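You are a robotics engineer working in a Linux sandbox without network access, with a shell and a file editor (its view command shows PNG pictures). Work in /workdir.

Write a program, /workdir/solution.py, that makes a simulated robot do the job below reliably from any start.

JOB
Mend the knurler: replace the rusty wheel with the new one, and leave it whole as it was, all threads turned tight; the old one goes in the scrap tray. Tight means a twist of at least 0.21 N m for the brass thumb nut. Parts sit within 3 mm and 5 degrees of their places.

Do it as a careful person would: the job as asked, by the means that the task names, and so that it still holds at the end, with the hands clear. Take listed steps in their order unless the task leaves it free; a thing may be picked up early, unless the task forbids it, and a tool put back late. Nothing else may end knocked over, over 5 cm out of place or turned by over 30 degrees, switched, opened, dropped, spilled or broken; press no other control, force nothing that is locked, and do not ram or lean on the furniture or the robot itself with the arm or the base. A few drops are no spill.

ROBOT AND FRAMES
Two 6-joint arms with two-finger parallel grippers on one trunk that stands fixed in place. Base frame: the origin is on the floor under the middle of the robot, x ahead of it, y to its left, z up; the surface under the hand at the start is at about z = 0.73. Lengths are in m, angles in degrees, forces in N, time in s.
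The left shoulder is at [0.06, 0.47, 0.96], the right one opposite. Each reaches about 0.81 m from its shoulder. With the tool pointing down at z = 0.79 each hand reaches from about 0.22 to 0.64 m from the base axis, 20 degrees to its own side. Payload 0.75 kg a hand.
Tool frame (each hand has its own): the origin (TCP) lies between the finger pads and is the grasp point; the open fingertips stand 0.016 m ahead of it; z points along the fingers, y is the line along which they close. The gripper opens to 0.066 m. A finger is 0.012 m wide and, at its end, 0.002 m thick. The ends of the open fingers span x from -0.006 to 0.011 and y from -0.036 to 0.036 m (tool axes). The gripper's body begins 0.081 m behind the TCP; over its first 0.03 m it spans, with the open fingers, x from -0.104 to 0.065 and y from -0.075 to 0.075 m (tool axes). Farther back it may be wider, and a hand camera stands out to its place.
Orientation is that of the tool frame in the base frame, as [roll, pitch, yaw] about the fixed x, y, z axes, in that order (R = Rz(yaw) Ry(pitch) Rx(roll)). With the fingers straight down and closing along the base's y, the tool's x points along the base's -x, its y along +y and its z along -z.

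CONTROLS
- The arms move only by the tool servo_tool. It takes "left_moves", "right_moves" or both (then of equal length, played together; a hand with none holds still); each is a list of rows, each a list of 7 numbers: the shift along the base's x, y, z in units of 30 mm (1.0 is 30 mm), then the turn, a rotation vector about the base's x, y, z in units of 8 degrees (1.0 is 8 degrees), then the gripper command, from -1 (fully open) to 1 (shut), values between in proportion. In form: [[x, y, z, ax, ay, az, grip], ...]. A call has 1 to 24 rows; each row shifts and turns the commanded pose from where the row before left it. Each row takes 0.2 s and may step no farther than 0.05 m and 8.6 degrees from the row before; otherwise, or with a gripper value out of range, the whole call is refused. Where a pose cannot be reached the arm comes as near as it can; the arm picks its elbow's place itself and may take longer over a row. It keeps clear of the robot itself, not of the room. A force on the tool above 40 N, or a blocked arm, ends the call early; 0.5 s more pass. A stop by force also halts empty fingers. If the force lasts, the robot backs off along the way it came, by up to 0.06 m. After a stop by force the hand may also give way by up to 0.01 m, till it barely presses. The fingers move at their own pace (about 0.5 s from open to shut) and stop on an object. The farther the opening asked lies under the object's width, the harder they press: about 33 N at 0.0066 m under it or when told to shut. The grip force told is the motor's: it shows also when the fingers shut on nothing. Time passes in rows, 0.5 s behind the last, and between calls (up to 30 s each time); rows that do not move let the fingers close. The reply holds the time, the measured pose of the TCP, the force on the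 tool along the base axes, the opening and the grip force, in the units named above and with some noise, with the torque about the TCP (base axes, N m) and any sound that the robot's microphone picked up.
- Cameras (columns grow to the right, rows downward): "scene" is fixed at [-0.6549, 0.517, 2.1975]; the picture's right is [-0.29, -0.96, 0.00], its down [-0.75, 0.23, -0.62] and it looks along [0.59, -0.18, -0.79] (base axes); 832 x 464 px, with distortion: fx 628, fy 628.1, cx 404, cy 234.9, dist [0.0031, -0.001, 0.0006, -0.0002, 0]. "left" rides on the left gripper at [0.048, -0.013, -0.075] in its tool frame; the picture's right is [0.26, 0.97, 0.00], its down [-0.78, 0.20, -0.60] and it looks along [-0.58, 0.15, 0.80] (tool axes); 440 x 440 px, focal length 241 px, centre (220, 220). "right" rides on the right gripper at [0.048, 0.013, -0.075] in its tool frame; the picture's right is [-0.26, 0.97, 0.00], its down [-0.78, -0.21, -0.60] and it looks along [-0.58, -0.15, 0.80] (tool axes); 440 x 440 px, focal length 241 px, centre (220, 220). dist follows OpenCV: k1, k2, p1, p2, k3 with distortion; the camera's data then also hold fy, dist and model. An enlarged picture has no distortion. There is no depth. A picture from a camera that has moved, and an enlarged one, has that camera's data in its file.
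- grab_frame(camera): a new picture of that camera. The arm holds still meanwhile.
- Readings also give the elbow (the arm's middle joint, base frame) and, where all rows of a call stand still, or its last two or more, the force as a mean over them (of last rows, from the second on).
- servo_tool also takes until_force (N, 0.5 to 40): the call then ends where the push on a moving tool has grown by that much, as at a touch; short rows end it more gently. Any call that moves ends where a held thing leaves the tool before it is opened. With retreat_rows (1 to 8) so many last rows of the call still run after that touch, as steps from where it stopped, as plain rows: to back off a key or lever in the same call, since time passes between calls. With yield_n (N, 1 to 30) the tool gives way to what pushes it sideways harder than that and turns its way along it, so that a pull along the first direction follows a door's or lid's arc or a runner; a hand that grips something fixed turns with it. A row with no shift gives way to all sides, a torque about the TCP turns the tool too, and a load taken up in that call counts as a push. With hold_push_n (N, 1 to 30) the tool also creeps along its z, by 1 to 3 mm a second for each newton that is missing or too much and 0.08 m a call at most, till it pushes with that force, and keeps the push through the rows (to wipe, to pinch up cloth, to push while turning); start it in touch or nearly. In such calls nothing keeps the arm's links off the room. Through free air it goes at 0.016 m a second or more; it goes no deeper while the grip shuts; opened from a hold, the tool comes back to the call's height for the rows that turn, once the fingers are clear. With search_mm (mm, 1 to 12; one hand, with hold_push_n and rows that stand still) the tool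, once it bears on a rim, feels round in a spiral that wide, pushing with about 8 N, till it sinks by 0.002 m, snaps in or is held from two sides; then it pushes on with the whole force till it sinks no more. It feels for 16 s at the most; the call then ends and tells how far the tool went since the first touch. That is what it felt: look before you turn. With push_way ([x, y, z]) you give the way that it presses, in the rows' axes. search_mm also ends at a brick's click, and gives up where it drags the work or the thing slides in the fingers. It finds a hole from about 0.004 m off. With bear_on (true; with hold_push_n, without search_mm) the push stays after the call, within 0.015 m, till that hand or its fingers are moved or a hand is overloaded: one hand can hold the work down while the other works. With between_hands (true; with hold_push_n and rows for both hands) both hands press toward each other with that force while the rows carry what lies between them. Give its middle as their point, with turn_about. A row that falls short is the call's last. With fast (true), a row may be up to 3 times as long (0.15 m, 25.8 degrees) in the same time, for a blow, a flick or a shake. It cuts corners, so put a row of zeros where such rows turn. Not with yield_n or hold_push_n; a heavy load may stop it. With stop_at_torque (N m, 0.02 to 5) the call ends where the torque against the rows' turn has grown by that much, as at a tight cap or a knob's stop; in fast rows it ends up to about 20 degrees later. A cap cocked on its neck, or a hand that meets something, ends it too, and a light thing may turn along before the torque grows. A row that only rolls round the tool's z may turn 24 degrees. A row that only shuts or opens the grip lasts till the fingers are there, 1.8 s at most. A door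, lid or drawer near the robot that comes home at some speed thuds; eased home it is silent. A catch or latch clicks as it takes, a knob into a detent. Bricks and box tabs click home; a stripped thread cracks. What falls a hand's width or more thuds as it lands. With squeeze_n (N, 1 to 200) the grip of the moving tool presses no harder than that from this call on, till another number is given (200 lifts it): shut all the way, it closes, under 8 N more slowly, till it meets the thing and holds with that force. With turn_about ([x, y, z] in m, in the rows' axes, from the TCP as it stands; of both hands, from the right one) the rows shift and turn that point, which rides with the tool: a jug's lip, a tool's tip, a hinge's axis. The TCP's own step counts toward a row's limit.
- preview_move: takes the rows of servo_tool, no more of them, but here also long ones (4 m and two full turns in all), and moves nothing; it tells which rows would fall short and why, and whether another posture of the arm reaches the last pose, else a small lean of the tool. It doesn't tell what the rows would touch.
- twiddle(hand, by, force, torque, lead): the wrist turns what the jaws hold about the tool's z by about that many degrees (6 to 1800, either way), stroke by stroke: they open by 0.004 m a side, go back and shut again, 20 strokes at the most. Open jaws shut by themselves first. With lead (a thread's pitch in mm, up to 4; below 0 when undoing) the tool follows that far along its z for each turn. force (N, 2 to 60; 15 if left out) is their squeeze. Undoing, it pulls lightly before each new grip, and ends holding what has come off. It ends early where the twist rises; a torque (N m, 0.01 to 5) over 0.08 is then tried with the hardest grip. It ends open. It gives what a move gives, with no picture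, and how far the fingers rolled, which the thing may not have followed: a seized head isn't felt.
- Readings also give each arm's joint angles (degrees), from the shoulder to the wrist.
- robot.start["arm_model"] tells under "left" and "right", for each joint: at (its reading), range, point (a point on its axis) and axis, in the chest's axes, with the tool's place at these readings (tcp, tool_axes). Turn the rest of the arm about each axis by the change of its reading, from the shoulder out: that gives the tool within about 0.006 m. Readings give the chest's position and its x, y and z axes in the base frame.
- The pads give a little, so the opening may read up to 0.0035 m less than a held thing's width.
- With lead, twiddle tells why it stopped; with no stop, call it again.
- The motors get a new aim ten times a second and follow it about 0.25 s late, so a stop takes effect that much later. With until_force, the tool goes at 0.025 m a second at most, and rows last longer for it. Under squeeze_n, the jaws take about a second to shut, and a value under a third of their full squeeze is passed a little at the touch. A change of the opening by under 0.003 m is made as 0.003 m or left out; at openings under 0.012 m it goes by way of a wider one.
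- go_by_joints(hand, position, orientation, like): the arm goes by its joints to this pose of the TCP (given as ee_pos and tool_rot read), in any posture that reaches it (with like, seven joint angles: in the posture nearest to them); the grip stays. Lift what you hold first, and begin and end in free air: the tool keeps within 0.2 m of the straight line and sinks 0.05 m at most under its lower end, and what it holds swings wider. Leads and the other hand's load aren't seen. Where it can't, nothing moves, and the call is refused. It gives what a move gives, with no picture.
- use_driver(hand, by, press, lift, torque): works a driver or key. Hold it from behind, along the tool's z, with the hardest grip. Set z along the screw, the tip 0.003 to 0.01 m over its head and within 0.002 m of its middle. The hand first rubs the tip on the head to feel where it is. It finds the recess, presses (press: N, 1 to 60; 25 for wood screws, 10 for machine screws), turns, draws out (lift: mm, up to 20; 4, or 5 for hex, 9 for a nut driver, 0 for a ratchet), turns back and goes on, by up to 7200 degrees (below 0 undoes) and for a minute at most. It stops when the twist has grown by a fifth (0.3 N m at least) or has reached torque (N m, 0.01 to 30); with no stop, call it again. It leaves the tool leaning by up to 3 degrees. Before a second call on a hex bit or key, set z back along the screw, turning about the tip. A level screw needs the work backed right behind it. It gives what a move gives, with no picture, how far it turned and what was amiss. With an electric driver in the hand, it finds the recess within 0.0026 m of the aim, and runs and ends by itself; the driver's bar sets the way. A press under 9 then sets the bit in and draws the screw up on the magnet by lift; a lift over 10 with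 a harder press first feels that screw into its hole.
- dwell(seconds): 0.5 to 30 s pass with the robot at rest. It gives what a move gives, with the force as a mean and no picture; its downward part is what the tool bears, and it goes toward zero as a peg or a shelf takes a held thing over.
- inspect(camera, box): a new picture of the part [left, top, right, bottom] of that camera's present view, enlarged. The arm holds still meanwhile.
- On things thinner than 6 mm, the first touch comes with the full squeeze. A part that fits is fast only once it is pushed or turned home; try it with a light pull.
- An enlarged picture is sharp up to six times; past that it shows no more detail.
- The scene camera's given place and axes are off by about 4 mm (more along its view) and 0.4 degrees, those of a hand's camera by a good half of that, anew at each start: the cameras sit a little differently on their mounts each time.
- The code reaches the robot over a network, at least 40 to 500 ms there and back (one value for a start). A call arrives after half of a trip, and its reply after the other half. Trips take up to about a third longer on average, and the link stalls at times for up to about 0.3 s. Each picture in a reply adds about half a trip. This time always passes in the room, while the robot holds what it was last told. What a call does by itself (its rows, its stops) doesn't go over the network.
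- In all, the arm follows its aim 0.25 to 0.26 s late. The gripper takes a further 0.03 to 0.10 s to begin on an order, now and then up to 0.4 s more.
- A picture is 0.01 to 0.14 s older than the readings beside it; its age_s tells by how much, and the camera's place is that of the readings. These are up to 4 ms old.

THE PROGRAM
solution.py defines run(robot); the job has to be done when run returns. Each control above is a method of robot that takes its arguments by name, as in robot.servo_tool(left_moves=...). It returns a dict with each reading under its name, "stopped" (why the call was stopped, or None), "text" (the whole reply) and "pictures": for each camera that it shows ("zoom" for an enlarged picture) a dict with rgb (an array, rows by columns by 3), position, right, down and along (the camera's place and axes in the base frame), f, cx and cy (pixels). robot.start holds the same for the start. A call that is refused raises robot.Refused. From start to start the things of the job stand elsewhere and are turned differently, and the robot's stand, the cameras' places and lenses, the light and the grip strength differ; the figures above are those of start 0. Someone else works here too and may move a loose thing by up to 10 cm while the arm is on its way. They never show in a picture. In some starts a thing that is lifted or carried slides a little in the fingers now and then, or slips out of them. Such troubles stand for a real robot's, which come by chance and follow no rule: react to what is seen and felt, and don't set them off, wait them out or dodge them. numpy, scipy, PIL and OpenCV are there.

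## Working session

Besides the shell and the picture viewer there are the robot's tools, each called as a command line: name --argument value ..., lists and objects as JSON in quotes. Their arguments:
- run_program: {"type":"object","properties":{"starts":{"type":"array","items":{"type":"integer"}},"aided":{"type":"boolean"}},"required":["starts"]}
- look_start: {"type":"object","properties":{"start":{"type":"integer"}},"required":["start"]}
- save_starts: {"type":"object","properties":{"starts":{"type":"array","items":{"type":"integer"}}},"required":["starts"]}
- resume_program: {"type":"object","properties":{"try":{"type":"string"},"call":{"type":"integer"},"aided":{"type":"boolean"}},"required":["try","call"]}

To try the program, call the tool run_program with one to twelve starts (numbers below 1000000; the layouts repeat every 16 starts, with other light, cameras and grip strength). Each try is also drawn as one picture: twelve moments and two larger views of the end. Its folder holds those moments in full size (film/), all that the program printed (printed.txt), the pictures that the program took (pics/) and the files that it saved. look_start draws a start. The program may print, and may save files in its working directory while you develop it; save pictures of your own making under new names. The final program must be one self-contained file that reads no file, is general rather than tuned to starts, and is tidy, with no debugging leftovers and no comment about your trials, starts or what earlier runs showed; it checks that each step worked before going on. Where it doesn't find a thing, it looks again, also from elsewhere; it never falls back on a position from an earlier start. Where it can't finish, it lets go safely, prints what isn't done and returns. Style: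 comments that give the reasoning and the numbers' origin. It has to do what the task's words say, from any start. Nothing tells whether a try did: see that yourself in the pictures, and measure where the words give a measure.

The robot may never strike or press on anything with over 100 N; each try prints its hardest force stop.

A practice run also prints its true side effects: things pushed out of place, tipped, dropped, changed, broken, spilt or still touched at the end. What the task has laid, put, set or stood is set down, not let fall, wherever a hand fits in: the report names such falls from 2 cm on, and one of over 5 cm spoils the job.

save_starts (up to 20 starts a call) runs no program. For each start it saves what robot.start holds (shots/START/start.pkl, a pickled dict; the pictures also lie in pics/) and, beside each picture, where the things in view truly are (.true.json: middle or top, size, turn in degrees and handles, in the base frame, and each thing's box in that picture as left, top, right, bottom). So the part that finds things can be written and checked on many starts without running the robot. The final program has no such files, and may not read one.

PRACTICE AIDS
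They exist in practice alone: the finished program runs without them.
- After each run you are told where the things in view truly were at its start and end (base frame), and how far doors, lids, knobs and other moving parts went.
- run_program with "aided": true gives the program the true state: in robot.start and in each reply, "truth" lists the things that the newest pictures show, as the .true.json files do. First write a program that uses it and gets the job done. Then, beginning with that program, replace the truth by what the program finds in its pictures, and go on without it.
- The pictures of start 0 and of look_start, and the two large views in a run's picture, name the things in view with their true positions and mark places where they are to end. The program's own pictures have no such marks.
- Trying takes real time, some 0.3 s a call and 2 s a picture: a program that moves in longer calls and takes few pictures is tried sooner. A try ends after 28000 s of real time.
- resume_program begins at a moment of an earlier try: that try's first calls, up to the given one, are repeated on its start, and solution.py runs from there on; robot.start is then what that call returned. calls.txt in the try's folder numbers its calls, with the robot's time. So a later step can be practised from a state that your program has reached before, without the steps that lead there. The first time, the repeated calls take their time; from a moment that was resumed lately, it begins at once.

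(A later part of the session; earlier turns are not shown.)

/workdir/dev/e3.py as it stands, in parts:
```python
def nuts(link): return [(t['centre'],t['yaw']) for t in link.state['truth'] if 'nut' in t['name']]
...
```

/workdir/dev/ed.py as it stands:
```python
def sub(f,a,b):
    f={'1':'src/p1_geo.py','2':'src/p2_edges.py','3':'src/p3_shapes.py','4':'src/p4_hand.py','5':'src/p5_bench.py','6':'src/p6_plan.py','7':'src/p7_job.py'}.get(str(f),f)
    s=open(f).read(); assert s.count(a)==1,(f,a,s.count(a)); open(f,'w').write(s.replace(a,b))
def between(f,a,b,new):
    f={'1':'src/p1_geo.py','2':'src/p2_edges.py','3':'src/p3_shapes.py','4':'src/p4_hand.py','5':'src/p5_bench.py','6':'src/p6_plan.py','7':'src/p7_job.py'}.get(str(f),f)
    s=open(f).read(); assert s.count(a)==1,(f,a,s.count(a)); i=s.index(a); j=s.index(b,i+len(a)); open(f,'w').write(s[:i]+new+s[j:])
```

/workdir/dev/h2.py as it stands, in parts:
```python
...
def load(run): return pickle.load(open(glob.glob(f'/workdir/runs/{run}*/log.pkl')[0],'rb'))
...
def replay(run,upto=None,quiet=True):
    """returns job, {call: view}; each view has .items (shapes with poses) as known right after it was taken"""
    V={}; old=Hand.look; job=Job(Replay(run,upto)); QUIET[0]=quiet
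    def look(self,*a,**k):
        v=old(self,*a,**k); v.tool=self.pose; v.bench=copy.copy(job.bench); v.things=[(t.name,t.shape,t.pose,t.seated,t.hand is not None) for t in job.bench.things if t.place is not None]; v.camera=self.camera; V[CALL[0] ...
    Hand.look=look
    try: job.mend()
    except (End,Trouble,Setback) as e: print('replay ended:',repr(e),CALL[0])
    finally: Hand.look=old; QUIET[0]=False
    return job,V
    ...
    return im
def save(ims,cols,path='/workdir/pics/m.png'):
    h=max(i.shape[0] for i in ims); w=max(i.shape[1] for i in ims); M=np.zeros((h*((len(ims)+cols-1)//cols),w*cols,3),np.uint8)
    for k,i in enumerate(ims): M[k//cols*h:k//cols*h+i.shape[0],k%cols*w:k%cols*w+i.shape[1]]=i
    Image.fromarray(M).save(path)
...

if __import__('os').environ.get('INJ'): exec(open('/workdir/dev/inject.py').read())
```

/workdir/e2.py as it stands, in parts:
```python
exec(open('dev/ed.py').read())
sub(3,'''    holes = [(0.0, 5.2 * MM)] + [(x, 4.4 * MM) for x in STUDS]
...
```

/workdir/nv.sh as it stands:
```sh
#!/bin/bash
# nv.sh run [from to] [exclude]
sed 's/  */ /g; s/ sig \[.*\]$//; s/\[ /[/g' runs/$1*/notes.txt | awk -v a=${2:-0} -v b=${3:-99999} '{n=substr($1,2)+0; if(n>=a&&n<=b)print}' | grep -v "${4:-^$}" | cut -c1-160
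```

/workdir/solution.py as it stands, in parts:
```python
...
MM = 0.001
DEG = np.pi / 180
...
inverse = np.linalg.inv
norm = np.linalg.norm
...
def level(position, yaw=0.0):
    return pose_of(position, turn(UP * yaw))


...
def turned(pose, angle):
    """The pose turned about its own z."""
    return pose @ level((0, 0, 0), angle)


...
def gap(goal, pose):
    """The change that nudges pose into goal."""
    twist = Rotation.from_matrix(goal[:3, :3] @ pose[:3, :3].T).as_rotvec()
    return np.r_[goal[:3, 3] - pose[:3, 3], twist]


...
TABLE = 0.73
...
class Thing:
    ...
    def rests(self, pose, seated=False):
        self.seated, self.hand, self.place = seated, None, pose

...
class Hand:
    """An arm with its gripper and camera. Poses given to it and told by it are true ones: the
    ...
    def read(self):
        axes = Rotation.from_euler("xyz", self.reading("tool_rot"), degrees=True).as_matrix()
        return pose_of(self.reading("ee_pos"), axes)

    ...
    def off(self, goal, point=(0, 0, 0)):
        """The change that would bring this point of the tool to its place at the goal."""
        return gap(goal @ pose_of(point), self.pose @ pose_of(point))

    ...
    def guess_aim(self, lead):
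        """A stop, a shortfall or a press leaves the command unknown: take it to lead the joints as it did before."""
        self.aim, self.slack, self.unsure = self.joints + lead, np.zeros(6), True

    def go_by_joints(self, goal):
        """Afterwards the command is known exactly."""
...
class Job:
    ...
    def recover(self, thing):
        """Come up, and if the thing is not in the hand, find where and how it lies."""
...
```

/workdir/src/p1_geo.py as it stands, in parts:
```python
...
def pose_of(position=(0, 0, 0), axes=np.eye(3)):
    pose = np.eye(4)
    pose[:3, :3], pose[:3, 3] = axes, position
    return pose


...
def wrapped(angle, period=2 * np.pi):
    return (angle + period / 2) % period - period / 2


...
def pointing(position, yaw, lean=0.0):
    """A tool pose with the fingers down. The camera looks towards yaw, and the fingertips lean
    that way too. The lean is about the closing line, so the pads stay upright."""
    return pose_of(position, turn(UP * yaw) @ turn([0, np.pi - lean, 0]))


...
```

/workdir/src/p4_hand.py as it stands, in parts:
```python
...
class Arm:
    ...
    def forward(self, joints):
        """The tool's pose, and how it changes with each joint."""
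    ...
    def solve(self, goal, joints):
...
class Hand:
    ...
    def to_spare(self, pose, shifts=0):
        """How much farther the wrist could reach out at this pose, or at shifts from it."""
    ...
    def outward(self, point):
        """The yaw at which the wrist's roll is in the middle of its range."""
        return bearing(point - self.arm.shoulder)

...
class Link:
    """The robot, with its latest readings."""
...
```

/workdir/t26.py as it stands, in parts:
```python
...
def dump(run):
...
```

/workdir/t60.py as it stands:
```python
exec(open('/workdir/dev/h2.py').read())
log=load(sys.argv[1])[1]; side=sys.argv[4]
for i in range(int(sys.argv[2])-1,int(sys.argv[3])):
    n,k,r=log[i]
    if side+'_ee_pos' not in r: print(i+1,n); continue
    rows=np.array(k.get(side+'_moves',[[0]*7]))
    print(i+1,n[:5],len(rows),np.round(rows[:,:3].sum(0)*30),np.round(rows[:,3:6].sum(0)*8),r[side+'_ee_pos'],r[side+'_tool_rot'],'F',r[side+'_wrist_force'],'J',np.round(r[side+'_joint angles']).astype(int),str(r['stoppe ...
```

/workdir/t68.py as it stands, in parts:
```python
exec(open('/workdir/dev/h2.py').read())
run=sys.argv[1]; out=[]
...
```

```bash
cd /workdir && cat > pp.py <<'E'
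# pp.py run cols scale first last : the try's own pictures
import sys,glob,cv2,numpy as np
fs=[f for f in sorted(glob.glob(f'/workdir/runs/{sys.argv[1]}/pics/*.png'))]
if len(sys.argv)==4: print(' '.join(f.split('/')[-1][:-4] for f in fs)); sys.exit()
fs=[f for f in fs if int(f.split('/')[-1][:3]) in [int(a) for a in sys.argv[4:]]]
cols=int(sys.argv[2]); S=int(440*float(sys.argv[3])); M=np.zeros((S*((len(fs)+cols-1)//cols),S*cols,3),np.uint8)
for k,f in enumerate(fs):
    im=cv2.resize(cv2.imread(f),(S,S),interpolation=cv2.INTER_AREA); cv2.putText(im,f.split('/')[-1][:-4],(3,14),0,0.5,(0,255,255)); M[k//cols*S:k//cols*S+S,k%cols*S:k%cols*S+S]=im
cv2.imwrite('/workdir/pics/m.png',M)
E
python3 pp.py 044_start405 1 1; python3 pp.py 044_start415 1 1; awk '{printf "%s:%s ", $1, substr($4,1,4)}' runs/044_start415/calls.txt | cut -c400-1100
```

```text
000_left 000_right 000_scene 005_left 006_zoom 007_zoom 008_left 010_left 011_zoom 012_zoom 015_left 016_zoom 018_zoom 056_left 057_zoom 064_left 065_zoom 069_zoom 076_left 077_zoom 086_zoom 118_left 119_zoom 127_zoom 134_left 135_zoom 144_zoom 154_left 155_zoom 164_right 165_zoom 166_zoom 167_right 172_zoom 187_zoom 188_zoom 199_zoom 211_left 212_zoom 217_zoom 231_right 232_zoom 237_zoom 252_right 253_zoom 259_zoom 273_right 274_zoom 279_zoom 294_right 295_zoom 301_zoom 316_right 317_zoom 322_zoom 337_right 338_zoom 341_zoom 349_right 350_zoom 361_zoom
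000_left 000_right 000_scene 005_left 006_zoom 007_zoom 008_left 010_left 011_zoom 013_zoom 017_right 018_zoom 019_zoom 020_right 021_zoom 024_zoom 071_right 072_zoom 075_zoom 095_right 096_zoom 097_zoom 098_zoom 099_zoom 100_zoom 101_zoom 102_zoom 103_zoom 107_zoom 112_left 113_zoom 114_zoom 115_zoom 116_zoom 117_zoom 118_zoom 119_zoom 120_zoom 121_zoom 122_zoom 125_left 126_zoom 127_zoom 128_zoom 129_zoom 130_zoom 131_zoom 132_zoom 133_zoom 134_zoom 136_zoom 138_left 139_zoom 140_zoom 141_zoom 142_zoom 143_zoom 144_zoom 145_zoom 146_zoom 147_zoom 149_zoom 151_left 152_zoom 153_zoom 154_zoom 155_zoom 156_zoom 157_zoom 158_zoom 159_zoom 161_zoom 162_zoom 165_right 166_zoom 167_zoom 168_zoom 169_zoom 170_zoom 172_zoom 173_zoom 174_zoom 175_zoom 176_zoom 179_left 180_zoom 181_zoom 182_zoom 183_zoom 185_zoom 186_zoom 187_zoom 188_zoom 189_zoom 190_zoom 193_right 194_zoom 195_zoom 196_zoom 197_zoom 199_zoom 200_zoom 201_zoom 202_zoom 203_zoom 204_zoom 207_left 208_zoom 210_zoom 211_zoom 212_zoom 213_zoom 214_zoom 215_zoom 216_zoom 218_left 219_zoom 220_zoom 221_zoom 222_zoom 223_zoom 225_zoom 226_zoom 227_zoom 228_zoom 229_zoom 233_right 234_zoom 235_zoom 236_zoom 237_zoom 238_zoom
52:serv 53:serv 54:grab 55:insp 56:serv 57:insp 58:serv 59:serv 60:serv 61:serv 62:serv 63:serv 64:serv 65:serv 66:serv 67:serv 68:serv 69:serv 70:serv 71:serv 72:serv 73:grab 74:insp 75:insp 76:insp 77:insp 78:insp 79:insp 80:insp 81:insp 82:serv 83:serv 84:insp 85:serv 86:serv 87:serv 88:grab 89:insp 90:insp 91:insp 92:insp 93:insp 94:insp 95:insp 96:insp 97:insp 98:insp 99:serv 100:grab 101:insp 102:insp 103:insp 104:insp 105:insp 106:insp 107:insp 108:insp 109:insp 110:insp 111:serv 112:grab 113:insp 114:insp 115:insp 116:insp 117:insp 118:insp 119:insp 120:insp 121:insp 122:insp 123:serv 124:grab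 125:insp 126:insp 127:insp 128:insp 129:insp 130:insp 131:insp 132:insp 133:insp 134:insp 13
```

```bash
cd /workdir && python3 pp.py 044_start405 4 0.72 164 166 167 172 188 199 211 212 217 231 232 237 && cp pics/m.png pics/a.png;  python3 pp.py 044_start415 4 0.72 71 72 75 95 96 103 107 112 && sed -n 150,200p runs/044_start405/calls.txt | awk '{printf "%s:%s ", $1, substr($4,1,4)}'
```

```text
150:serv 151:serv 152:serv 153:serv 154:serv 155:insp 156:insp 157:serv 158:serv 159:serv 160:serv 161:go_b 162:serv 163:serv 164:serv 165:serv 166:insp 167:serv 168:serv 169:serv 170:serv 171:serv 172:serv 173:serv 174:go_b 175:serv 176:serv 177:grab 178:insp 179:serv 180:serv 181:serv 182:insp 183:serv 184:serv 185:serv 186:serv 187:serv 188:serv 189:serv 190:go_b 191:serv 192:serv 193:serv 194:serv 195:grab 196:insp 197:serv 198:serv 199:serv 200:serv 
```

View /workdir/pics/a.png

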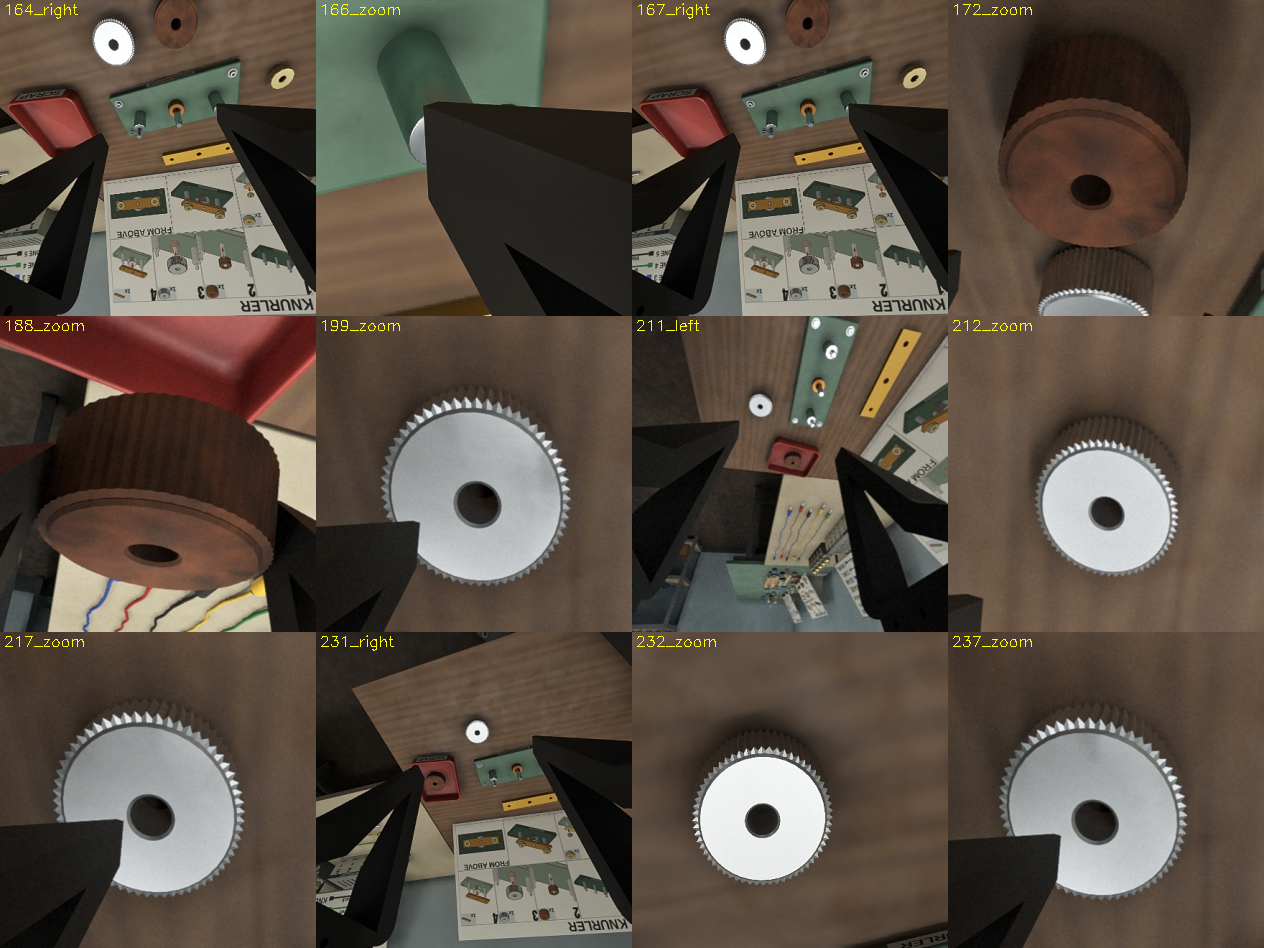

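View /workdir/pics/m.png

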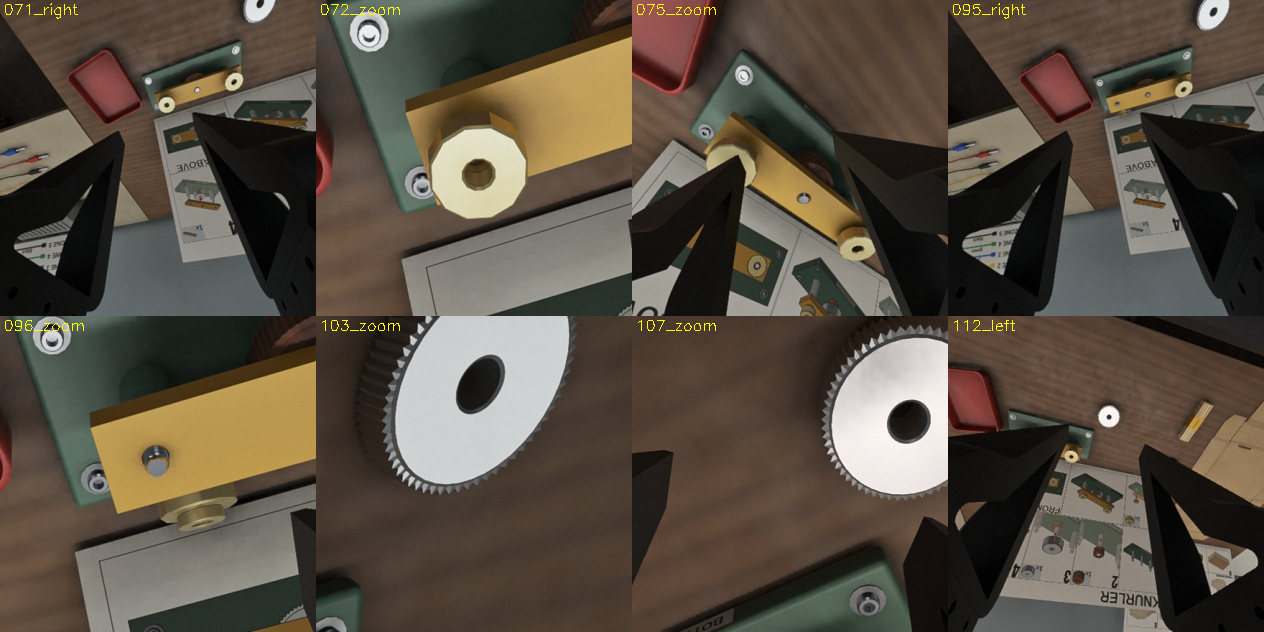

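```bash
cd /workdir && cat > dev/mid.py <<'E'

# ---- practice only: survey from an old log, then go on from a state of another try
_MID=None
_prepare=Job.prepare
def _p(job):
    _prepare(job)
    spec=_MID
    if not spec: return
    bench=job.bench; link=job.hand.link; rob=link.robot
    true=level([*spec['knurler'][:2],TABLE],spec['knurler'][2]*DEG)
    if abs(gap(true,bench.frame)[5])>np.pi/2: true=turned(true,np.pi)
    to=bench.frame@inverse(true)
    named=dict(nut0=bench.nuts[0],nut1=bench.nuts[1],bridge=bench.bridge,old=bench.old,new=bench.new,tray=bench.tray)
    for key,(x,y,z,yaw,*form) in spec['things'].items():
        named[key].rests(to@level([x,y,z],yaw*DEG)); named[key].shape=named[key].forms[form[0] if form else 0]
    if getattr(rob,'live',False):
        del rob.old[len(rob.log):]; spec['state']={k:v for k,v in rob._r.start.items() if k!='pictures'}
        _pickle.dump(spec,open('mid.pkl','wb'))
    link.state=spec['state']
    for h in job.hands: h.guess_aim(0.0); h.grip=float(np.clip(1-2*h.width/h.OPEN,-1,1))
    job.hand=job.hands[spec['hand']]
    for h in job.hands:
        if norm(h.off(h.home)[:3])<30*MM: h.go_by_joints(h.home)
    del job.to_do[1:spec['step']]
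    if spec.get('recover'):
        with suppress(Setback): job.recover(named[spec['recover']])
Job.prepare=_p
E
cat > mid.sh <<'E'
#!/bin/bash
# mid.sh run-with-log 'dict(...)' : build for resuming another try of the same start
cd /workdir; cat src/p[0-7]_*.py dev/logwrap.py dev/mid.py > solution.py
[ -n "$INJ" ] && cat dev/inject.py >> solution.py
sed -i "s/^_RESUME=None/_RESUME=('$1',80)/; s/^_MID=None/_MID=$2/" solution.py; python3 -c "import solution"
E
chmod +x mid.sh
python3 - <<'E'
exec(open('dev/ed.py').read())
sub('dev/h2.py',"""    V={}; old=Hand.look;""","""    global _MID
    f=glob.glob(f'/workdir/runs/{run}*/mid.pkl'); _MID=pickle.load(open(f[0],'rb')) if f else None
    V={}; old=Hand.look;""")
sub('dev/h2.py',"""if __import__('os').environ.get('INJ')""","""exec(open('/workdir/dev/mid.py').read())
if __import__('os').environ.get('INJ')""")
E
./mid.sh 045_start405 "dict(knurler=(.419,.115,-45),hand=0,step=5,recover='new',things=dict(nut0=(.312,.221,.73,0),nut1=(.381,.273,.73,0),bridge=(.492,.223,.73,-45),old=(.552,-.035,.734,0),new=(.322,.004,.73,0)))"; grep -n "^_MID\|^_RESUME" solution.py
```

```text
1835:_RESUME=('045_start405',80)
1869:_MID=dict(knurler=(.419,.115,-45),hand=0,step=5,recover='new',things=dict(nut0=(.312,.221,.73,0),nut1=(.381,.273,.73,0),bridge=(.492,.223,.73,-45),old=(.552,-.035,.734,0),new=(.322,.004,.73,0)))
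```

resume_program --try "044_start405" --call 176

```text
start 405: the program ran to its end; ended at 623 s after 183 calls; force stops 9, the hardest at 42 N; side effects: none; picture: runs/047_start405/film.png
truly, at the start (base frame, m): new wheel middle [0.383, 0.004, 0.741], turned -108.0 degrees; yellow bridge middle [0.419, 0.115, 0.786], turned -45.0 degrees; brass thumb nut middle [0.378, 0.156, 0.799], turned -45.0 degrees; brass thumb nut middle [0.46, 0.074, 0.799], turned -45.0 degrees; rusty wheel middle [0.419, 0.115, 0.769], turned -45.0 degrees; scrap tray top [0.546, -0.032, 0.734], turned 126.0 degrees; black lids middle [0.21, 0.337, 0.738], turned -45.0 degrees; scrap tray middle [0.546, -0.032, 0.745], turned -54.0 degrees; leaflet middle [0.628, 0.3, 0.863], turned -49.0 degrees; sample box right side middle [0.126, 0.381, 0.731], turned to 0.0 degrees (shut 90.0, open 0.0); sample box right back ear middle [0.197, 0.451, 0.731], turned to 0.0 degrees (shut 90.0, open 0.0); sample box right lid wing middle [0.259, 0.528, 0.731], turned to 0.0 degrees (shut 90.0, open 0.0)
truly, at the end (base frame, m): bronze bush middle [0.419, 0.115, 0.751], turned -45.0 degrees; new wheel middle [0.31, 0.011, 0.741], turned -172.0 degrees; yellow bridge middle [0.492, 0.223, 0.735], turned -45.0 degrees; brass thumb nut middle [0.312, 0.221, 0.738], turned -90.0 degrees; brass thumb nut middle [0.381, 0.273, 0.738], turned -74.0 degrees; rusty wheel middle [0.552, -0.035, 0.745], turned -49.0 degrees; scrap tray top [0.546, -0.032, 0.734], turned 126.0 degrees; sample box right back ear middle [0.197, 0.451, 0.731], turned to 0.0 degrees (shut 90.0, open 0.0); black lids middle [0.21, 0.337, 0.738], turned -45.0 degrees; sample box right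 lid wing middle [0.259, 0.528, 0.731], turned to 0.0 degrees (shut 90.0, open 0.0); sample box right side middle [0.126, 0.381, 0.731], turned to 0.0 degrees (shut 90.0, open 0.0); sample box back wall middle [0.112, 0.536, 0.731], turned to -0.0 degrees (shut 90.0, open 0.0); sample box lid middle [0.179, 0.604, 0.731], turned to 0.0 degrees (shut 90.0, open 0.0); leaflet middle [0.628, 0.3, 0.863], turned -49.0 degrees
truly, parts that move: sample box right side turns from 90 (shut) to 0 (open) degrees: 0 at the start, 0 to 0 on the way, 0 at the end; sample box right back ear turns from 90 (shut) to 0 (open) degrees: 0 at the start, 0 to 0 on the way, 0 at the end; sample box right lid wing turns from 90 (shut) to 0 (open) degrees: 0 at the start, 0 to 0 on the way, 0 at the end; sample box back wall turns from 90 (shut) to 0 (open) degrees: -0 at the start, -0 to -0 on the way, -0 at the end; sample box lid turns from 90 (shut) to 0 (open) degrees: 0 at the start, 0 to 0 on the way, 0 at the end
Trying again: the left hand was stopped: stopped in row 3 (left hand): the force on the tool passed its limit at 40 N (the readings are from after the stop); the commanded pose is now the measured one
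Trying again: the left hand was stopped: stopped in row 3 (left hand): the force on the tool passed its limit at 40 N (the readings are from after the stop); the commanded pose is now the measured one
Trying again: the left hand was stopped: stopped in row 3 (left hand): the force on the tool passed its limit at 40 N (the readings are from after the stop); the commanded pose is now the measured one
Trying again: the left hand was stopped: stopped in row 3 (left hand): the force on the tool passed its limit at 40 N (the readings are from after the stop); the commanded pose is now the measured one
Trying again: the left hand was stopped: stopped in row 3 (left hand): the force on the tool passed its limit at 40 N (the readings are from after the stop); the commanded pose is now the measured one
Trying again: the left hand was stopped: stopped in row 3 (left hand): the force on the tool passed its limit at 40 N (the readings are from after the stop); the commanded pose is now the measured one
Trying again: the left hand was stopped: stopped in row 3 (left hand): the force on the tool passed its limit at 40 N (the readings are from after the stop); the commanded pose is now the measured one
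Trying again: the left hand was stopped: stopped in row 3 (left hand): the force on the tool passed its limit at 42 N (the readings are from after the stop); the commanded pose is now the measured one
Stopped: too much went wrong with the new wheel. Not done: put in the new wheel, put back the bridge, screw on the first thumb nut, screw on the second thumb nut.
```

```bash
cd /workdir && ./nv.sh 047_start405 14 75 | cut -c1-130; python3 t60.py 047_start405 24 42 left
```

```text
[14] fix left True True 0.7975 307 err [-4.52 -3.22 -0.32 0.4 -0.24 0.15]
[15] check the scrap tray Tray 0.6444 168 [-0.45 -0.22 1.26 0.19 -0.05 -0.3 ]
[15] anchor [420.17 117. ] -43.28 [array([-2.99, -1.53, -0.32, 0.4 , -0.24, 0.97]), array([-2.99, -1.53, -0.32, 0.4 , -0.24, 0.97]
[15] found the new wheel [388.79 5.23 728.72] 0.8321
[15] found the scrap tray [551.04 -24.62 731.26] -53.48
[21] fix left True True 0.7936 233 err [-2.84 -2.61 -1.24 -0.09 -0.01 1.12]
[22] check the new wheel Wheel 0.005737 5 [13.55 0.04 1.11 0. -0.01 -0. ]
[23] check the new wheel Wheel 0.9467 108 [0.31 -1.87 -0.61 0.17 -0.4 0. ]
[23] leg the new wheel left 1.527 lean 0 True take -60 put [0. 0. 28.] -45
[26] check the new wheel Wheel 0.9219 84 [-6.29 -4.6 -1.69 0.06 -0.18 -0.01]
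[31] SETBACK the left hand was stopped: stopped in row 3 (left hand): the force on the tool passed its limit at 40 N (the readings
[39] balance right 1246 [0.87 0.87 0.89]
[41] calibrate right 0.7738 [0.4 1.05 -0.58 0.02 0.02 -0.06]
[42] fix right True False 0.8019 143 err [0. 0. 0. 0. 0. 0.]
[46] fix left True True 0.8058 271 err [-1.36 1.66 1.33 -0.5 0.55 0.89]
[47] check the new wheel Wheel 0.9277 81 [9.08 -1.47 3.63 -0.21 0.04 -0.15]
[47] leg the new wheel left 2.156 lean 3 True take -60 put [0. 0. 28.] -45
[50] check the new wheel Wheel 0.9386 97 [-5.15 -0.75 -0.65 -0.01 0.09 -0. ]
[56] SETBACK the left hand was stopped: stopped in row 3 (left hand): the force on the tool passed its limit at 40 N (the readings
[64] fix right True False 0.841 150 err [0. 0. 0. 0. 0. 0.]
[68] fix left True True 0.7582 238 err [-1.77 0.93 1.11 -0.31 0.37 0.88]
[69] check the new wheel Wheel 0.4844 41 [10.91 -6.97 5.2 0.01 0.41 1.78]
[69] leg the new wheel left 2.65 lean 6 True take -60 put [0. 0. 28.] -45
[72] check the new wheel Wheel 0.9372 96 [-4.81 -5.08 -5.42 0.04 -0.21 0.18]
24 servo 10 [ 123. -100. -180.] [9. 6. 6.] [0.4108, 0.0111, 0.8473] [174.1, -1.1, 119.0] F [-6.9, 10.0, -0.2] J [ 55  56   0  41 174 -84 174] None 
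25 servo 5 [  2.   2. -56.] [ 0.  0. -1.] [0.4146, 0.0122, 0.7947] [174.3, -1.0, 117.6] F [-0.2, 0.9, 0.5] J [ 54  59   0  44 174 -77 173] None 
26 inspect
27 servo 3 [ 1. -4. 75.] [-2. -1. -0.] [0.4146, 0.013, 0.8482] [174.2, -1.2, 117.6] F [-0.7, 0.4, -3.3] J [ 54  56   0  41 174 -84 172] None 
28 servo 1 [-9. -7.  5.] [-0. -0.  1.] [0.4085, 0.0038, 0.8564] [174.0, 0.0, 117.5] F [5.8, -6.8, -2.0] J [ 55  55   0  40 174 -84 173] None 
29 servo 4 [  -0.    7. -117.] [ 2.  2. -0.] [0.4069, 0.0044, 0.7693] [174.4, -0.8, 117.2] F [-6.4, 10.8, 14.7] J [ 55  62   0  44 174 -74 174] None 
30 servo 3 [ -1.  -2. -18.] [-0. -0. -0.] [0.4096, 0.0, 0.7694] [174.4, 0.5, 117.0] F [-7.1, 11.3, 26.3] J [ 55  62   0  44 174 -73 174] None 
31 servo 3 [ -4.   5. -20.] [ 1.  1. -0.] [0.41, -0.0018, 0.7695] [174.5, 0.9, 116.9] F [5.0, -7.6, 2.1] J [ 55  62   0  44 174 -73 174] stopped in row 3 (left hand):  
32 servo 2 [0. 0. 0.] [ 0. -0. -0.] [0.41, -0.0018, 0.7696] [174.5, 0.9, 116.9] F [5.4, -8.7, 0.6] J [ 55  62   0  44 174 -73 174] None 
33 servo 4 [ 4. -4. 91.] [-1. -1.  0.] [0.4133, -0.0052, 0.8437] [174.4, 0.3, 117.1] F [0.5, -1.5, -3.8] J [ 55  60   0  34 174 -86 173] None 
34 go_by 1 [0 0 0] [0 0 0] [0.4051, 0.0074, 0.8293] [174.6, -2.1, 116.8] F [8.8, -13.3, -1.0] J [ 55  57   0  41 174 -83 173] None 
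35 servo 2 [ 2. -0. 31.] [-1. -1. -0.] [0.4054, 0.0085, 0.8563] [174.2, -1.9, 117.1] F [-0.9, 1.0, -3.3] J [ 55  56   0  39 174 -86 173] None 
36 servo 24 [-82. 265.  82.] [  21.   10. -188.] [0.3286, 0.2652, 0.959] [-174.7, 3.1, -71.6] F [3.8, -5.9, 0.5] J [ 41  -1   0 111 174 -70 -28] None 
37 servo 14 [-48. 155.  48.] [  10.    9. -109.] [0.2814, 0.4195, 1.0115] [174.7, 3.3, 178.1] F [3.7, -2.8, 0.3] J [  18  -26    0  124  174  -80 -163] None 
38 servo 1 [0 0 0] [0 0 0] [0.2806, 0.4198, 1.0117] [174.8, 3.3, 178.0] F [3.2, -1.7, 1.2] J [  18  -26    0  125  174  -80 -163] None 
39 grab_frame
40 inspect
41 inspect
42 grab_frame
```

```bash
cd /workdir && python3 t60.py 047_start405 14 24 left; python3 - <<'E'
import pickle,numpy as np
s=pickle.load(open('/workdir/runs/047_start405/mid.pkl','rb'))['state']
print(s['text'][:520])
st=pickle.load(open('/workdir/runs/047_start405/log.pkl','rb'))[0]
print(st['arm_model']['left']['range'], st['left_joint angles'], st['right_joint angles'], st['left_tool_rot'])
E
cat runs/044_start405/pics/199_zoom.json
```

```text
14 grab_frame
15 inspect
16 go_by 1 [0 0 0] [0 0 0] [0.3358, 0.1028, 1.0239] [175.2, 10.1, 129.7] F [3.7, -6.3, 1.2] J [  56   13    0   80  174  -77 -174] None 
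17 servo 2 [1. 0. 0.] [ 0. -0. -0.] [0.3362, 0.1042, 1.0237] [174.8, 9.9, 129.5] F [2.0, -2.5, -0.3] J [  56   13    0   80  174  -77 -174] None 
18 go_by 1 [0 0 0] [0 0 0] [0.3341, 0.1067, 1.0248] [174.7, 8.5, 129.6] F [-4.3, 6.7, -2.5] J [  56   13    0   80  174  -79 -174] None 
19 servo 24 [-23.   2.   3.] [-37.  17. 188.] [0.3138, 0.1064, 1.023] [-177.3, -10.3, -38.7] F [4.4, -4.5, 1.7] J [ 58  10   0  84 174 -76  20] None 
20 servo 19 [-18.   2.   3.] [-30.  17. 148.] [0.295, 0.1099, 1.0258] [173.1, 9.3, 112.5] F [2.4, -2.7, -0.7] J [ 60   7   0  88 174 -74 174] None 
21 grab_frame
22 inspect
23 inspect
24 servo 10 [ 123. -100. -180.] [9. 6. 6.] [0.4108, 0.0111, 0.8473] [174.1, -1.1, 119.0] F [-6.9, 10.0, -0.2] J [ 55  56   0  41 174 -84 174] None 
clock: 314.6
left_ee_pos: [0.3358, 0.102, 1.0239]
left_tool_rot: [175.3, 10.1, 130.0]
left_wrist_force: [4.7, -7.2, 1.4]
left_torque: [0.04, 0.06, 0.08]
left_width: 0.0603
left_grasp_force: 0.0
left_joint angles: [55.6, 13.3, 0.0, 80.2, 174.2, -77.0, -173.2]
left_elbow: [0.132, 0.3649, 1.2381]
right_ee_pos: [0.2705, -0.3917, 1.0071]
right_tool_rot: [177.9, 0.7, -179.4]
right_wrist_force: [-0.7, -0.2, -1.1]
right_torque: [-0.03, 0.02, 0.01]
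right_width: 0.066
right_grasp_force: 0.1
right_joint angles: [18.8, -25.6, 
[[-175.0, 175.0], [-104.0, 70.0], [0.0, 0.0], [2.0, 178.0], [-175.0, 175.0], [-105.0, 126.0], [-175.0, 175.0]] [39.7, 4.1, 0.0, 91.4, 0.0, 85.7, 39.5] [53.1, 22.1, 0.0, 71.4, 0.1, 87.8, 52.7] [179.2, -0.9, 179.9]
{"position": [0.3634, 0.0416, 0.8709], "right": [0.7436, 0.6614, 0.0969], "down": [0.478, -0.6275, 0.6146], "along": [0.4674, -0.4107, -0.7829], "f": 657.6, "cx": 336.1, "cy": 489.2, "age_s": 0.047}
```

```bash
cd /workdir && awk '{d=$2-p; p=$2; if($4=="go_by_joints" || d>5) printf "%s:%s(%.1f) ", $1, substr($4,1,4), d}' runs/044_start405/calls.txt; echo; sed -n 108,134p runs/044_start405/calls.txt | awk '{printf "%s:%s:%s ", $1, $2, substr($4,1,4)}'; python3 - <<'E'
import pickle,glob,numpy as np
n=0
for f in sorted(glob.glob('/workdir/runs/0[2-4]*/log.pkl')):
    try: st,log=pickle.load(open(f,'rb'))
    except Exception as e: continue
    n+=1
    for side in ('left','right'):
        J=[(i,r[side+'_joint angles']) for i,(m,k,r) in enumerate(log) if side+'_joint angles' in r]
        bad=[(i,j) for i,j in J if abs(j[4])>100 and j[5]<-30]
        if bad:
            i=bad[0][0]; print(f.split('/')[-2],side,i+1,log[i][0],bad[0][1],len(bad),[j for a,j in J if a<i][-1:], log[i][1].get('like'))
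print(n)
E
```

```text
1:go_b(1.5) 2:go_b(1.8) 48:go_b(0.7) 66:go_b(0.8) 99:go_b(0.8) 114:go_b(0.8) 132:go_b(0.8) 151:serv(5.4) 153:serv(5.4) 161:go_b(0.8) 163:serv(5.4) 174:go_b(0.8) 175:serv(5.4) 179:serv(5.6) 190:go_b(1.0) 192:serv(5.4) 198:serv(5.6) 210:go_b(0.9) 212:serv(5.4) 218:serv(5.4) 229:go_b(0.8) 231:serv(5.4) 237:serv(5.4) 249:go_b(1.0) 251:serv(5.4) 257:serv(5.4) 269:go_b(0.8) 271:serv(5.4) 277:serv(5.4) 289:go_b(1.1) 291:serv(5.3) 312:go_b(0.8) 325:go_b(0.8) 
108:199.6:grab 109:199.7:insp 110:201.1:serv 111:204.1:serv 112:205.2:serv 113:207.4:serv 114:208.2:go_b 115:210.7:serv 116:212.7:serv 117:212.7:insp 118:213.9:serv 119:215.1:serv 120:216.0:serv 121:217.0:serv 122:218.7:serv 123:220.9:serv 124:221.6:serv 125:223.0:serv 126:223.1:grab 127:223.2:insp 128:224.6:serv 129:227.6:serv 130:228.7:serv 131:230.9:serv 132:231.7:go_b 133:234.2:serv 134:237.0:serv 047_start405 left 16 go_by_joints [55.6, 13.2, 0.0, 80.4, 174.1, -76.9, -173.5] 146 [[45.5, 23.4, 0.0, 65.4, -1.8, 82.1, 1.4]] [18.528364272439894, -24.99991748857312, 0.0, 126.00893199204572, 0.012142426794309623, 79.03434528389585, 18.48376611766727]
110
```

```bash
cd /workdir && python3 - <<'E'
import glob
calls=[l.split() for l in open('runs/044_start405/calls.txt')]
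pics=[f.split('/')[-1][:-4] for f in sorted(glob.glob('runs/044_start405/pics/*.png'))][3:]
it=iter(pics); p=0; out=[]
for c in calls:
    d=float(c[1])-p; p=float(c[1])
    s=next(it) if c[3] in('grab_frame','inspect') else '%s%.1f'%(c[3][0],d)
    if 86<=int(c[0])<=178: out.append(c[0]+':'+s)
print(' '.join(out))
E
cat > solution.py <<'E'
def run(robot):
    s=robot.start
    print(s['left_joint angles'], s['left_ee_pos'], s['left_tool_rot'], s['right_joint angles'], s['stopped'])
E
```

```text
86:s3.7 87:s4.6 88:s1.1 89:s3.8 90:s1.8 91:s0.8 92:s4.5 93:118_left 94:119_zoom 95:s1.5 96:s2.9 97:s1.2 98:s2.2 99:g0.8 100:s2.3 101:127_zoom 102:s1.3 103:s0.9 104:s0.9 105:s1.7 106:s1.9 107:s1.6 108:134_left 109:135_zoom 110:s1.4 111:s3.0 112:s1.1 113:s2.2 114:g0.8 115:s2.5 116:s2.0 117:144_zoom 118:s1.2 119:s1.2 120:s0.9 121:s1.0 122:s1.7 123:s2.2 124:s0.7 125:s1.4 126:154_left 127:155_zoom 128:s1.4 129:s3.0 130:s1.1 131:s2.2 132:g0.8 133:s2.5 134:s2.8 135:164_right 136:165_zoom 137:166_zoom 138:167_right 139:s3.3 140:s3.6 141:s1.4 142:172_zoom 143:s2.0 144:s1.0 145:s0.8 146:s0.8 147:s1.1 148:s1.2 149:s1.0 150:s1.6 151:s5.4 152:s4.6 153:s5.4 154:s4.3 155:187_zoom 156:188_zoom 157:s1.2 158:s3.0 159:s1.1 160:s2.0 161:g0.8 162:s0.8 163:s5.4 164:s4.8 165:s1.5 166:199_zoom 167:s1.2 168:s0.8 169:s1.3 170:s1.2 171:s1.4 172:s1.0 173:s1.2 174:g0.8 175:s5.4 176:s4.5 177:211_left 178:212_zoom
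```

resume_program --try "044_start405" --call 123

```text
start 405: the program ran to its end; ended at 221 s after 0 calls; force stops 0; side effects: kn worn is still touched; picture: runs/048_start405/film.png
truly, at the start (base frame, m): new wheel middle [0.383, 0.004, 0.741], turned -108.0 degrees; yellow bridge middle [0.419, 0.115, 0.786], turned -45.0 degrees; brass thumb nut middle [0.378, 0.156, 0.799], turned -45.0 degrees; brass thumb nut middle [0.46, 0.074, 0.799], turned -45.0 degrees; rusty wheel middle [0.419, 0.115, 0.769], turned -45.0 degrees; scrap tray top [0.546, -0.032, 0.734], turned 126.0 degrees; black lids middle [0.21, 0.337, 0.738], turned -45.0 degrees; scrap tray middle [0.546, -0.032, 0.745], turned -54.0 degrees; leaflet middle [0.628, 0.3, 0.863], turned -49.0 degrees; sample box right side middle [0.126, 0.381, 0.731], turned to 0.0 degrees (shut 90.0, open 0.0); sample box right back ear middle [0.197, 0.451, 0.731], turned to 0.0 degrees (shut 90.0, open 0.0); sample box right lid wing middle [0.259, 0.528, 0.731], turned to 0.0 degrees (shut 90.0, open 0.0)
truly, at the end (base frame, m): bronze bush middle [0.419, 0.115, 0.751], turned -45.0 degrees; new wheel middle [0.383, 0.004, 0.741], turned -108.0 degrees; yellow bridge middle [0.492, 0.223, 0.735], turned -45.0 degrees; brass thumb nut middle [0.312, 0.221, 0.738], turned -90.0 degrees; brass thumb nut middle [0.381, 0.273, 0.738], turned -74.0 degrees; rusty wheel middle [0.418, 0.116, 0.831], turned -45.0 degrees; scrap tray top [0.546, -0.032, 0.734], turned 126.0 degrees; scrap tray middle [0.546, -0.032, 0.745], turned -54.0 degrees; leaflet middle [0.628, 0.3, 0.863], turned -49.0 degrees; black lids middle [0.21, 0.337, 0.738], turned -45.0 degrees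; sample box right side middle [0.126, 0.381, 0.731], turned to 0.0 degrees (shut 90.0, open 0.0); sample box right back ear middle [0.197, 0.451, 0.731], turned to 0.0 degrees (shut 90.0, open 0.0)
truly, parts that move: sample box right side turns from 90 (shut) to 0 (open) degrees: 0 at the start, 0 to 0 on the way, 0 at the end; sample box right back ear turns from 90 (shut) to 0 (open) degrees: 0 at the start, 0 to 0 on the way, 0 at the end; sample box right lid wing turns from 90 (shut) to 0 (open) degrees: 0 at the start, 0 to 0 on the way, 0 at the end; sample box back wall turns from 90 (shut) to 0 (open) degrees: -0 at the start, -0 to -0 on the way, -0 at the end; sample box lid turns from 90 (shut) to 0 (open) degrees: 0 at the start, 0 to 0 on the way, 0 at the end
[44.8, 38.7, 0.0, 74.1, -0.4, 68.4, -0.4] [0.4201, 0.1138, 0.8411] [179.7, -1.1, 134.7] [18.6, -24.7, 0.0, 126.5, 0.0, 79.0, 18.3] None
```

resume_program --try "044_start405" --call 154

```text
start 405: the program ran to its end; ended at 275 s after 0 calls; force stops 0; side effects: kn worn is still touched; picture: runs/049_start405/film.png
truly, at the start (base frame, m): new wheel middle [0.383, 0.004, 0.741], turned -108.0 degrees; yellow bridge middle [0.419, 0.115, 0.786], turned -45.0 degrees; brass thumb nut middle [0.378, 0.156, 0.799], turned -45.0 degrees; brass thumb nut middle [0.46, 0.074, 0.799], turned -45.0 degrees; rusty wheel middle [0.419, 0.115, 0.769], turned -45.0 degrees; scrap tray top [0.546, -0.032, 0.734], turned 126.0 degrees; black lids middle [0.21, 0.337, 0.738], turned -45.0 degrees; scrap tray middle [0.546, -0.032, 0.745], turned -54.0 degrees; leaflet middle [0.628, 0.3, 0.863], turned -49.0 degrees; sample box right side middle [0.126, 0.381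, 0.731], turned to 0.0 degrees (shut 90.0, open 0.0); sample box right back ear middle [0.197, 0.451, 0.731], turned to 0.0 degrees (shut 90.0, open 0.0); sample box right lid wing middle [0.259, 0.528, 0.731], turned to 0.0 degrees (shut 90.0, open 0.0)
truly, at the end (base frame, m): bronze bush middle [0.419, 0.115, 0.751], turned -45.0 degrees; new wheel middle [0.383, 0.004, 0.741], turned -108.0 degrees; yellow bridge middle [0.492, 0.223, 0.735], turned -45.0 degrees; brass thumb nut middle [0.312, 0.221, 0.738], turned -90.0 degrees; rusty wheel middle [0.55, -0.019, 0.831], turned -43.0 degrees; scrap tray top [0.546, -0.032, 0.734], turned 126.0 degrees; scrap tray middle [0.546, -0.032, 0.745], turned -54.0 degrees; red plug middle [0.78, -0.15, 0.737], turned -135.0 degrees; leaflet middle [0.628, 0.3, 0.863], turned -49.0 degrees; blue plug middle [0.777, -0.204, 0.737], turned -135.0 degrees; yellow plug middle [0.837, -0.094, 0.737], turned -135.0 degrees; black plug middle [0.834, -0.148, 0.737], turned -135.0 degrees; green plug middle [0.89, -0.091, 0.737], turned -135.0 degrees
truly, parts that move: sample box right side turns from 90 (shut) to 0 (open) degrees: 0 at the start, 0 to 0 on the way, 0 at the end; sample box right back ear turns from 90 (shut) to 0 (open) degrees: 0 at the start, 0 to 0 on the way, 0 at the end; sample box right lid wing turns from 90 (shut) to 0 (open) degrees: 0 at the start, 0 to 0 on the way, 0 at the end; sample box back wall turns from 90 (shut) to 0 (open) degrees: -0 at the start, -0 to -0 on the way, -0 at the end; sample box lid turns from 90 (shut) to 0 (open) degrees: 0 at the start, 0 to 0 on the way, 0 at the end
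[46.3, 56.5, 0.0, 47.1, 174.0, -41.5, -173.5] [0.546, -0.0182, 0.8415] [177.5, 35.1, 136.3] [18.9, -25.5, 0.0, 125.1, 1.8, 79.2, 17.9] None
```

```bash
cd /workdir && cat > t70.py <<'E'
exec(open('/workdir/dev/h2.py').read())
st=load('045_start405')[0]
class R: start=st
link=Link(R); rng=np.random.default_rng(0)
for side in ('left','right'):
    h=Hand(link,side); a=h.arm
    home=a.solve(h.home,h.joints); bad=[]; n=0; prev=home; worst=0
    for k in range(1500):
        p=np.array([rng.uniform(.22,.6),rng.uniform(-.4,.4),rng.uniform(.75,1.05)])
        lean=rng.choice([0,0,10,20,30,35,40]); yaw=h.outward(p)+(rng.uniform(-2.7,2.7) if lean<25 else rng.uniform(-.7,.7))
        g=pointing(p,yaw,lean*DEG)
        if h.to_spare(g)<3*MM: continue
        n+=1
        j=a.solve(g,home if k%2 else prev); e=gap(g,a.forward(j)[0])
        if abs(j[3])>100*DEG or j[4]<0 or norm(e)>2e-3: bad.append((p,lean,np.round(wrapped(yaw-h.outward(p))/DEG),np.round(j/DEG),round(norm(e),3)))
        else: prev=j
    print(side,n,len(bad)); [print(*b) for b in bad[:8]]
    print('meet',a.solve(h.meeting,home)/DEG, a.solve(h.meeting@pose_of([0,0,-.11]),home)/DEG)
print(a.axes,a.points,a.tool,a.zero/DEG)
E
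python3 t70.py
```

```text
left 783 41
[0.25 0.27 0.77] 30 -6.0 [  44.   13.  159. -175.   22. -175.] 0.323
[0.37 0.33 0.76] 30 -7.0 [  22.   20.  143.  159.   13. -167.] 0.0
[0.26 0.06 0.81] 35 -1.0 [  64.   21.  124. -111.   -1.  110.] 0.0
[0.35 0.35 0.81] 30 1.0 [ 22.   4. 151.   8.  -5.  -7.] 0.0
[0.32 0.35 0.76] 30 -21.0 [ 14.  18. 152. -43. -22.  13.] 0.0
[0.27 0.28 0.83] 35 22.0 [  56.   -2.  156. -101.   20.  132.] 0.0
[0.22 0.11 0.84] 40 -20.0 [ 57.  11. 136. -82. -18.  58.] 0.0
[0.34 0.33 0.8 ] 40 -19.0 [  14.   13.  153.  135.   28. -164.] 0.0
meet [ 45.02  16.55 110.45 121.05  55.65  -1.87] [ 30.69   6.27 125.95 111.74  67.84  -1.59]
right 777 26
[ 0.31 -0.38  0.85] 40 9.0 [  11.  -10.  163.  135.   16. -150.] 0.0
[ 0.43 -0.38  0.79] 35 7.0 [ 10.  17. 140. -25. -13.  17.] 0.0
[ 0.25 -0.14  0.83] 40 18.0 [  52.   10.  140.  109.   18. -131.] 0.0
[ 0.35 -0.15  0.77] 40 12.0 [  42.   27.  130.  145.   18. -159.] 0.0
[ 0.34 -0.22  0.75] 40 -16.0 [  49.   28.  140. -147.   29.  169.] 0.0
[ 0.25 -0.24  0.87] 40 -6.0 [  55.  -12.  156. -118.    8.  126.] 0.0
[ 0.29 -0.18  0.8 ] 40 16.0 [  43.   16.  142.  135.   21. -155.] 0.0
[ 0.23 -0.33  0.79] 40 -36.0 [  72.   11.  164. -105.   38.  172.] 0.0
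meet [ 45.03  16.54 110.45 121.11  55.59  88.11] [ 30.7    6.26 125.96 111.79  67.78  88.41]
[[ 0.    0.    1.  ]
 [-0.8   0.6   0.  ]
 [-0.8   0.6   0.  ]
 [ 0.6   0.8  -0.06]
 [-0.8   0.6   0.  ]
 [-0.01 -0.02 -1.  ]] [[ 0.06 -0.47  0.91]
 [ 0.06 -0.47  0.96]
 [ 0.16 -0.34  1.22]
 [ 0.28 -0.18  1.2 ]
 [ 0.34 -0.1   1.2 ]
 [ 0.34 -0.1   1.09]] [[-1.   -0.01 -0.01  0.34]
 [-0.01  1.   -0.02 -0.1 ]
 [ 0.01 -0.02 -1.    1.  ]
 [ 0.    0.    0.    1.  ]] [53.14 22.09 71.4   0.07 87.76 52.74]
```

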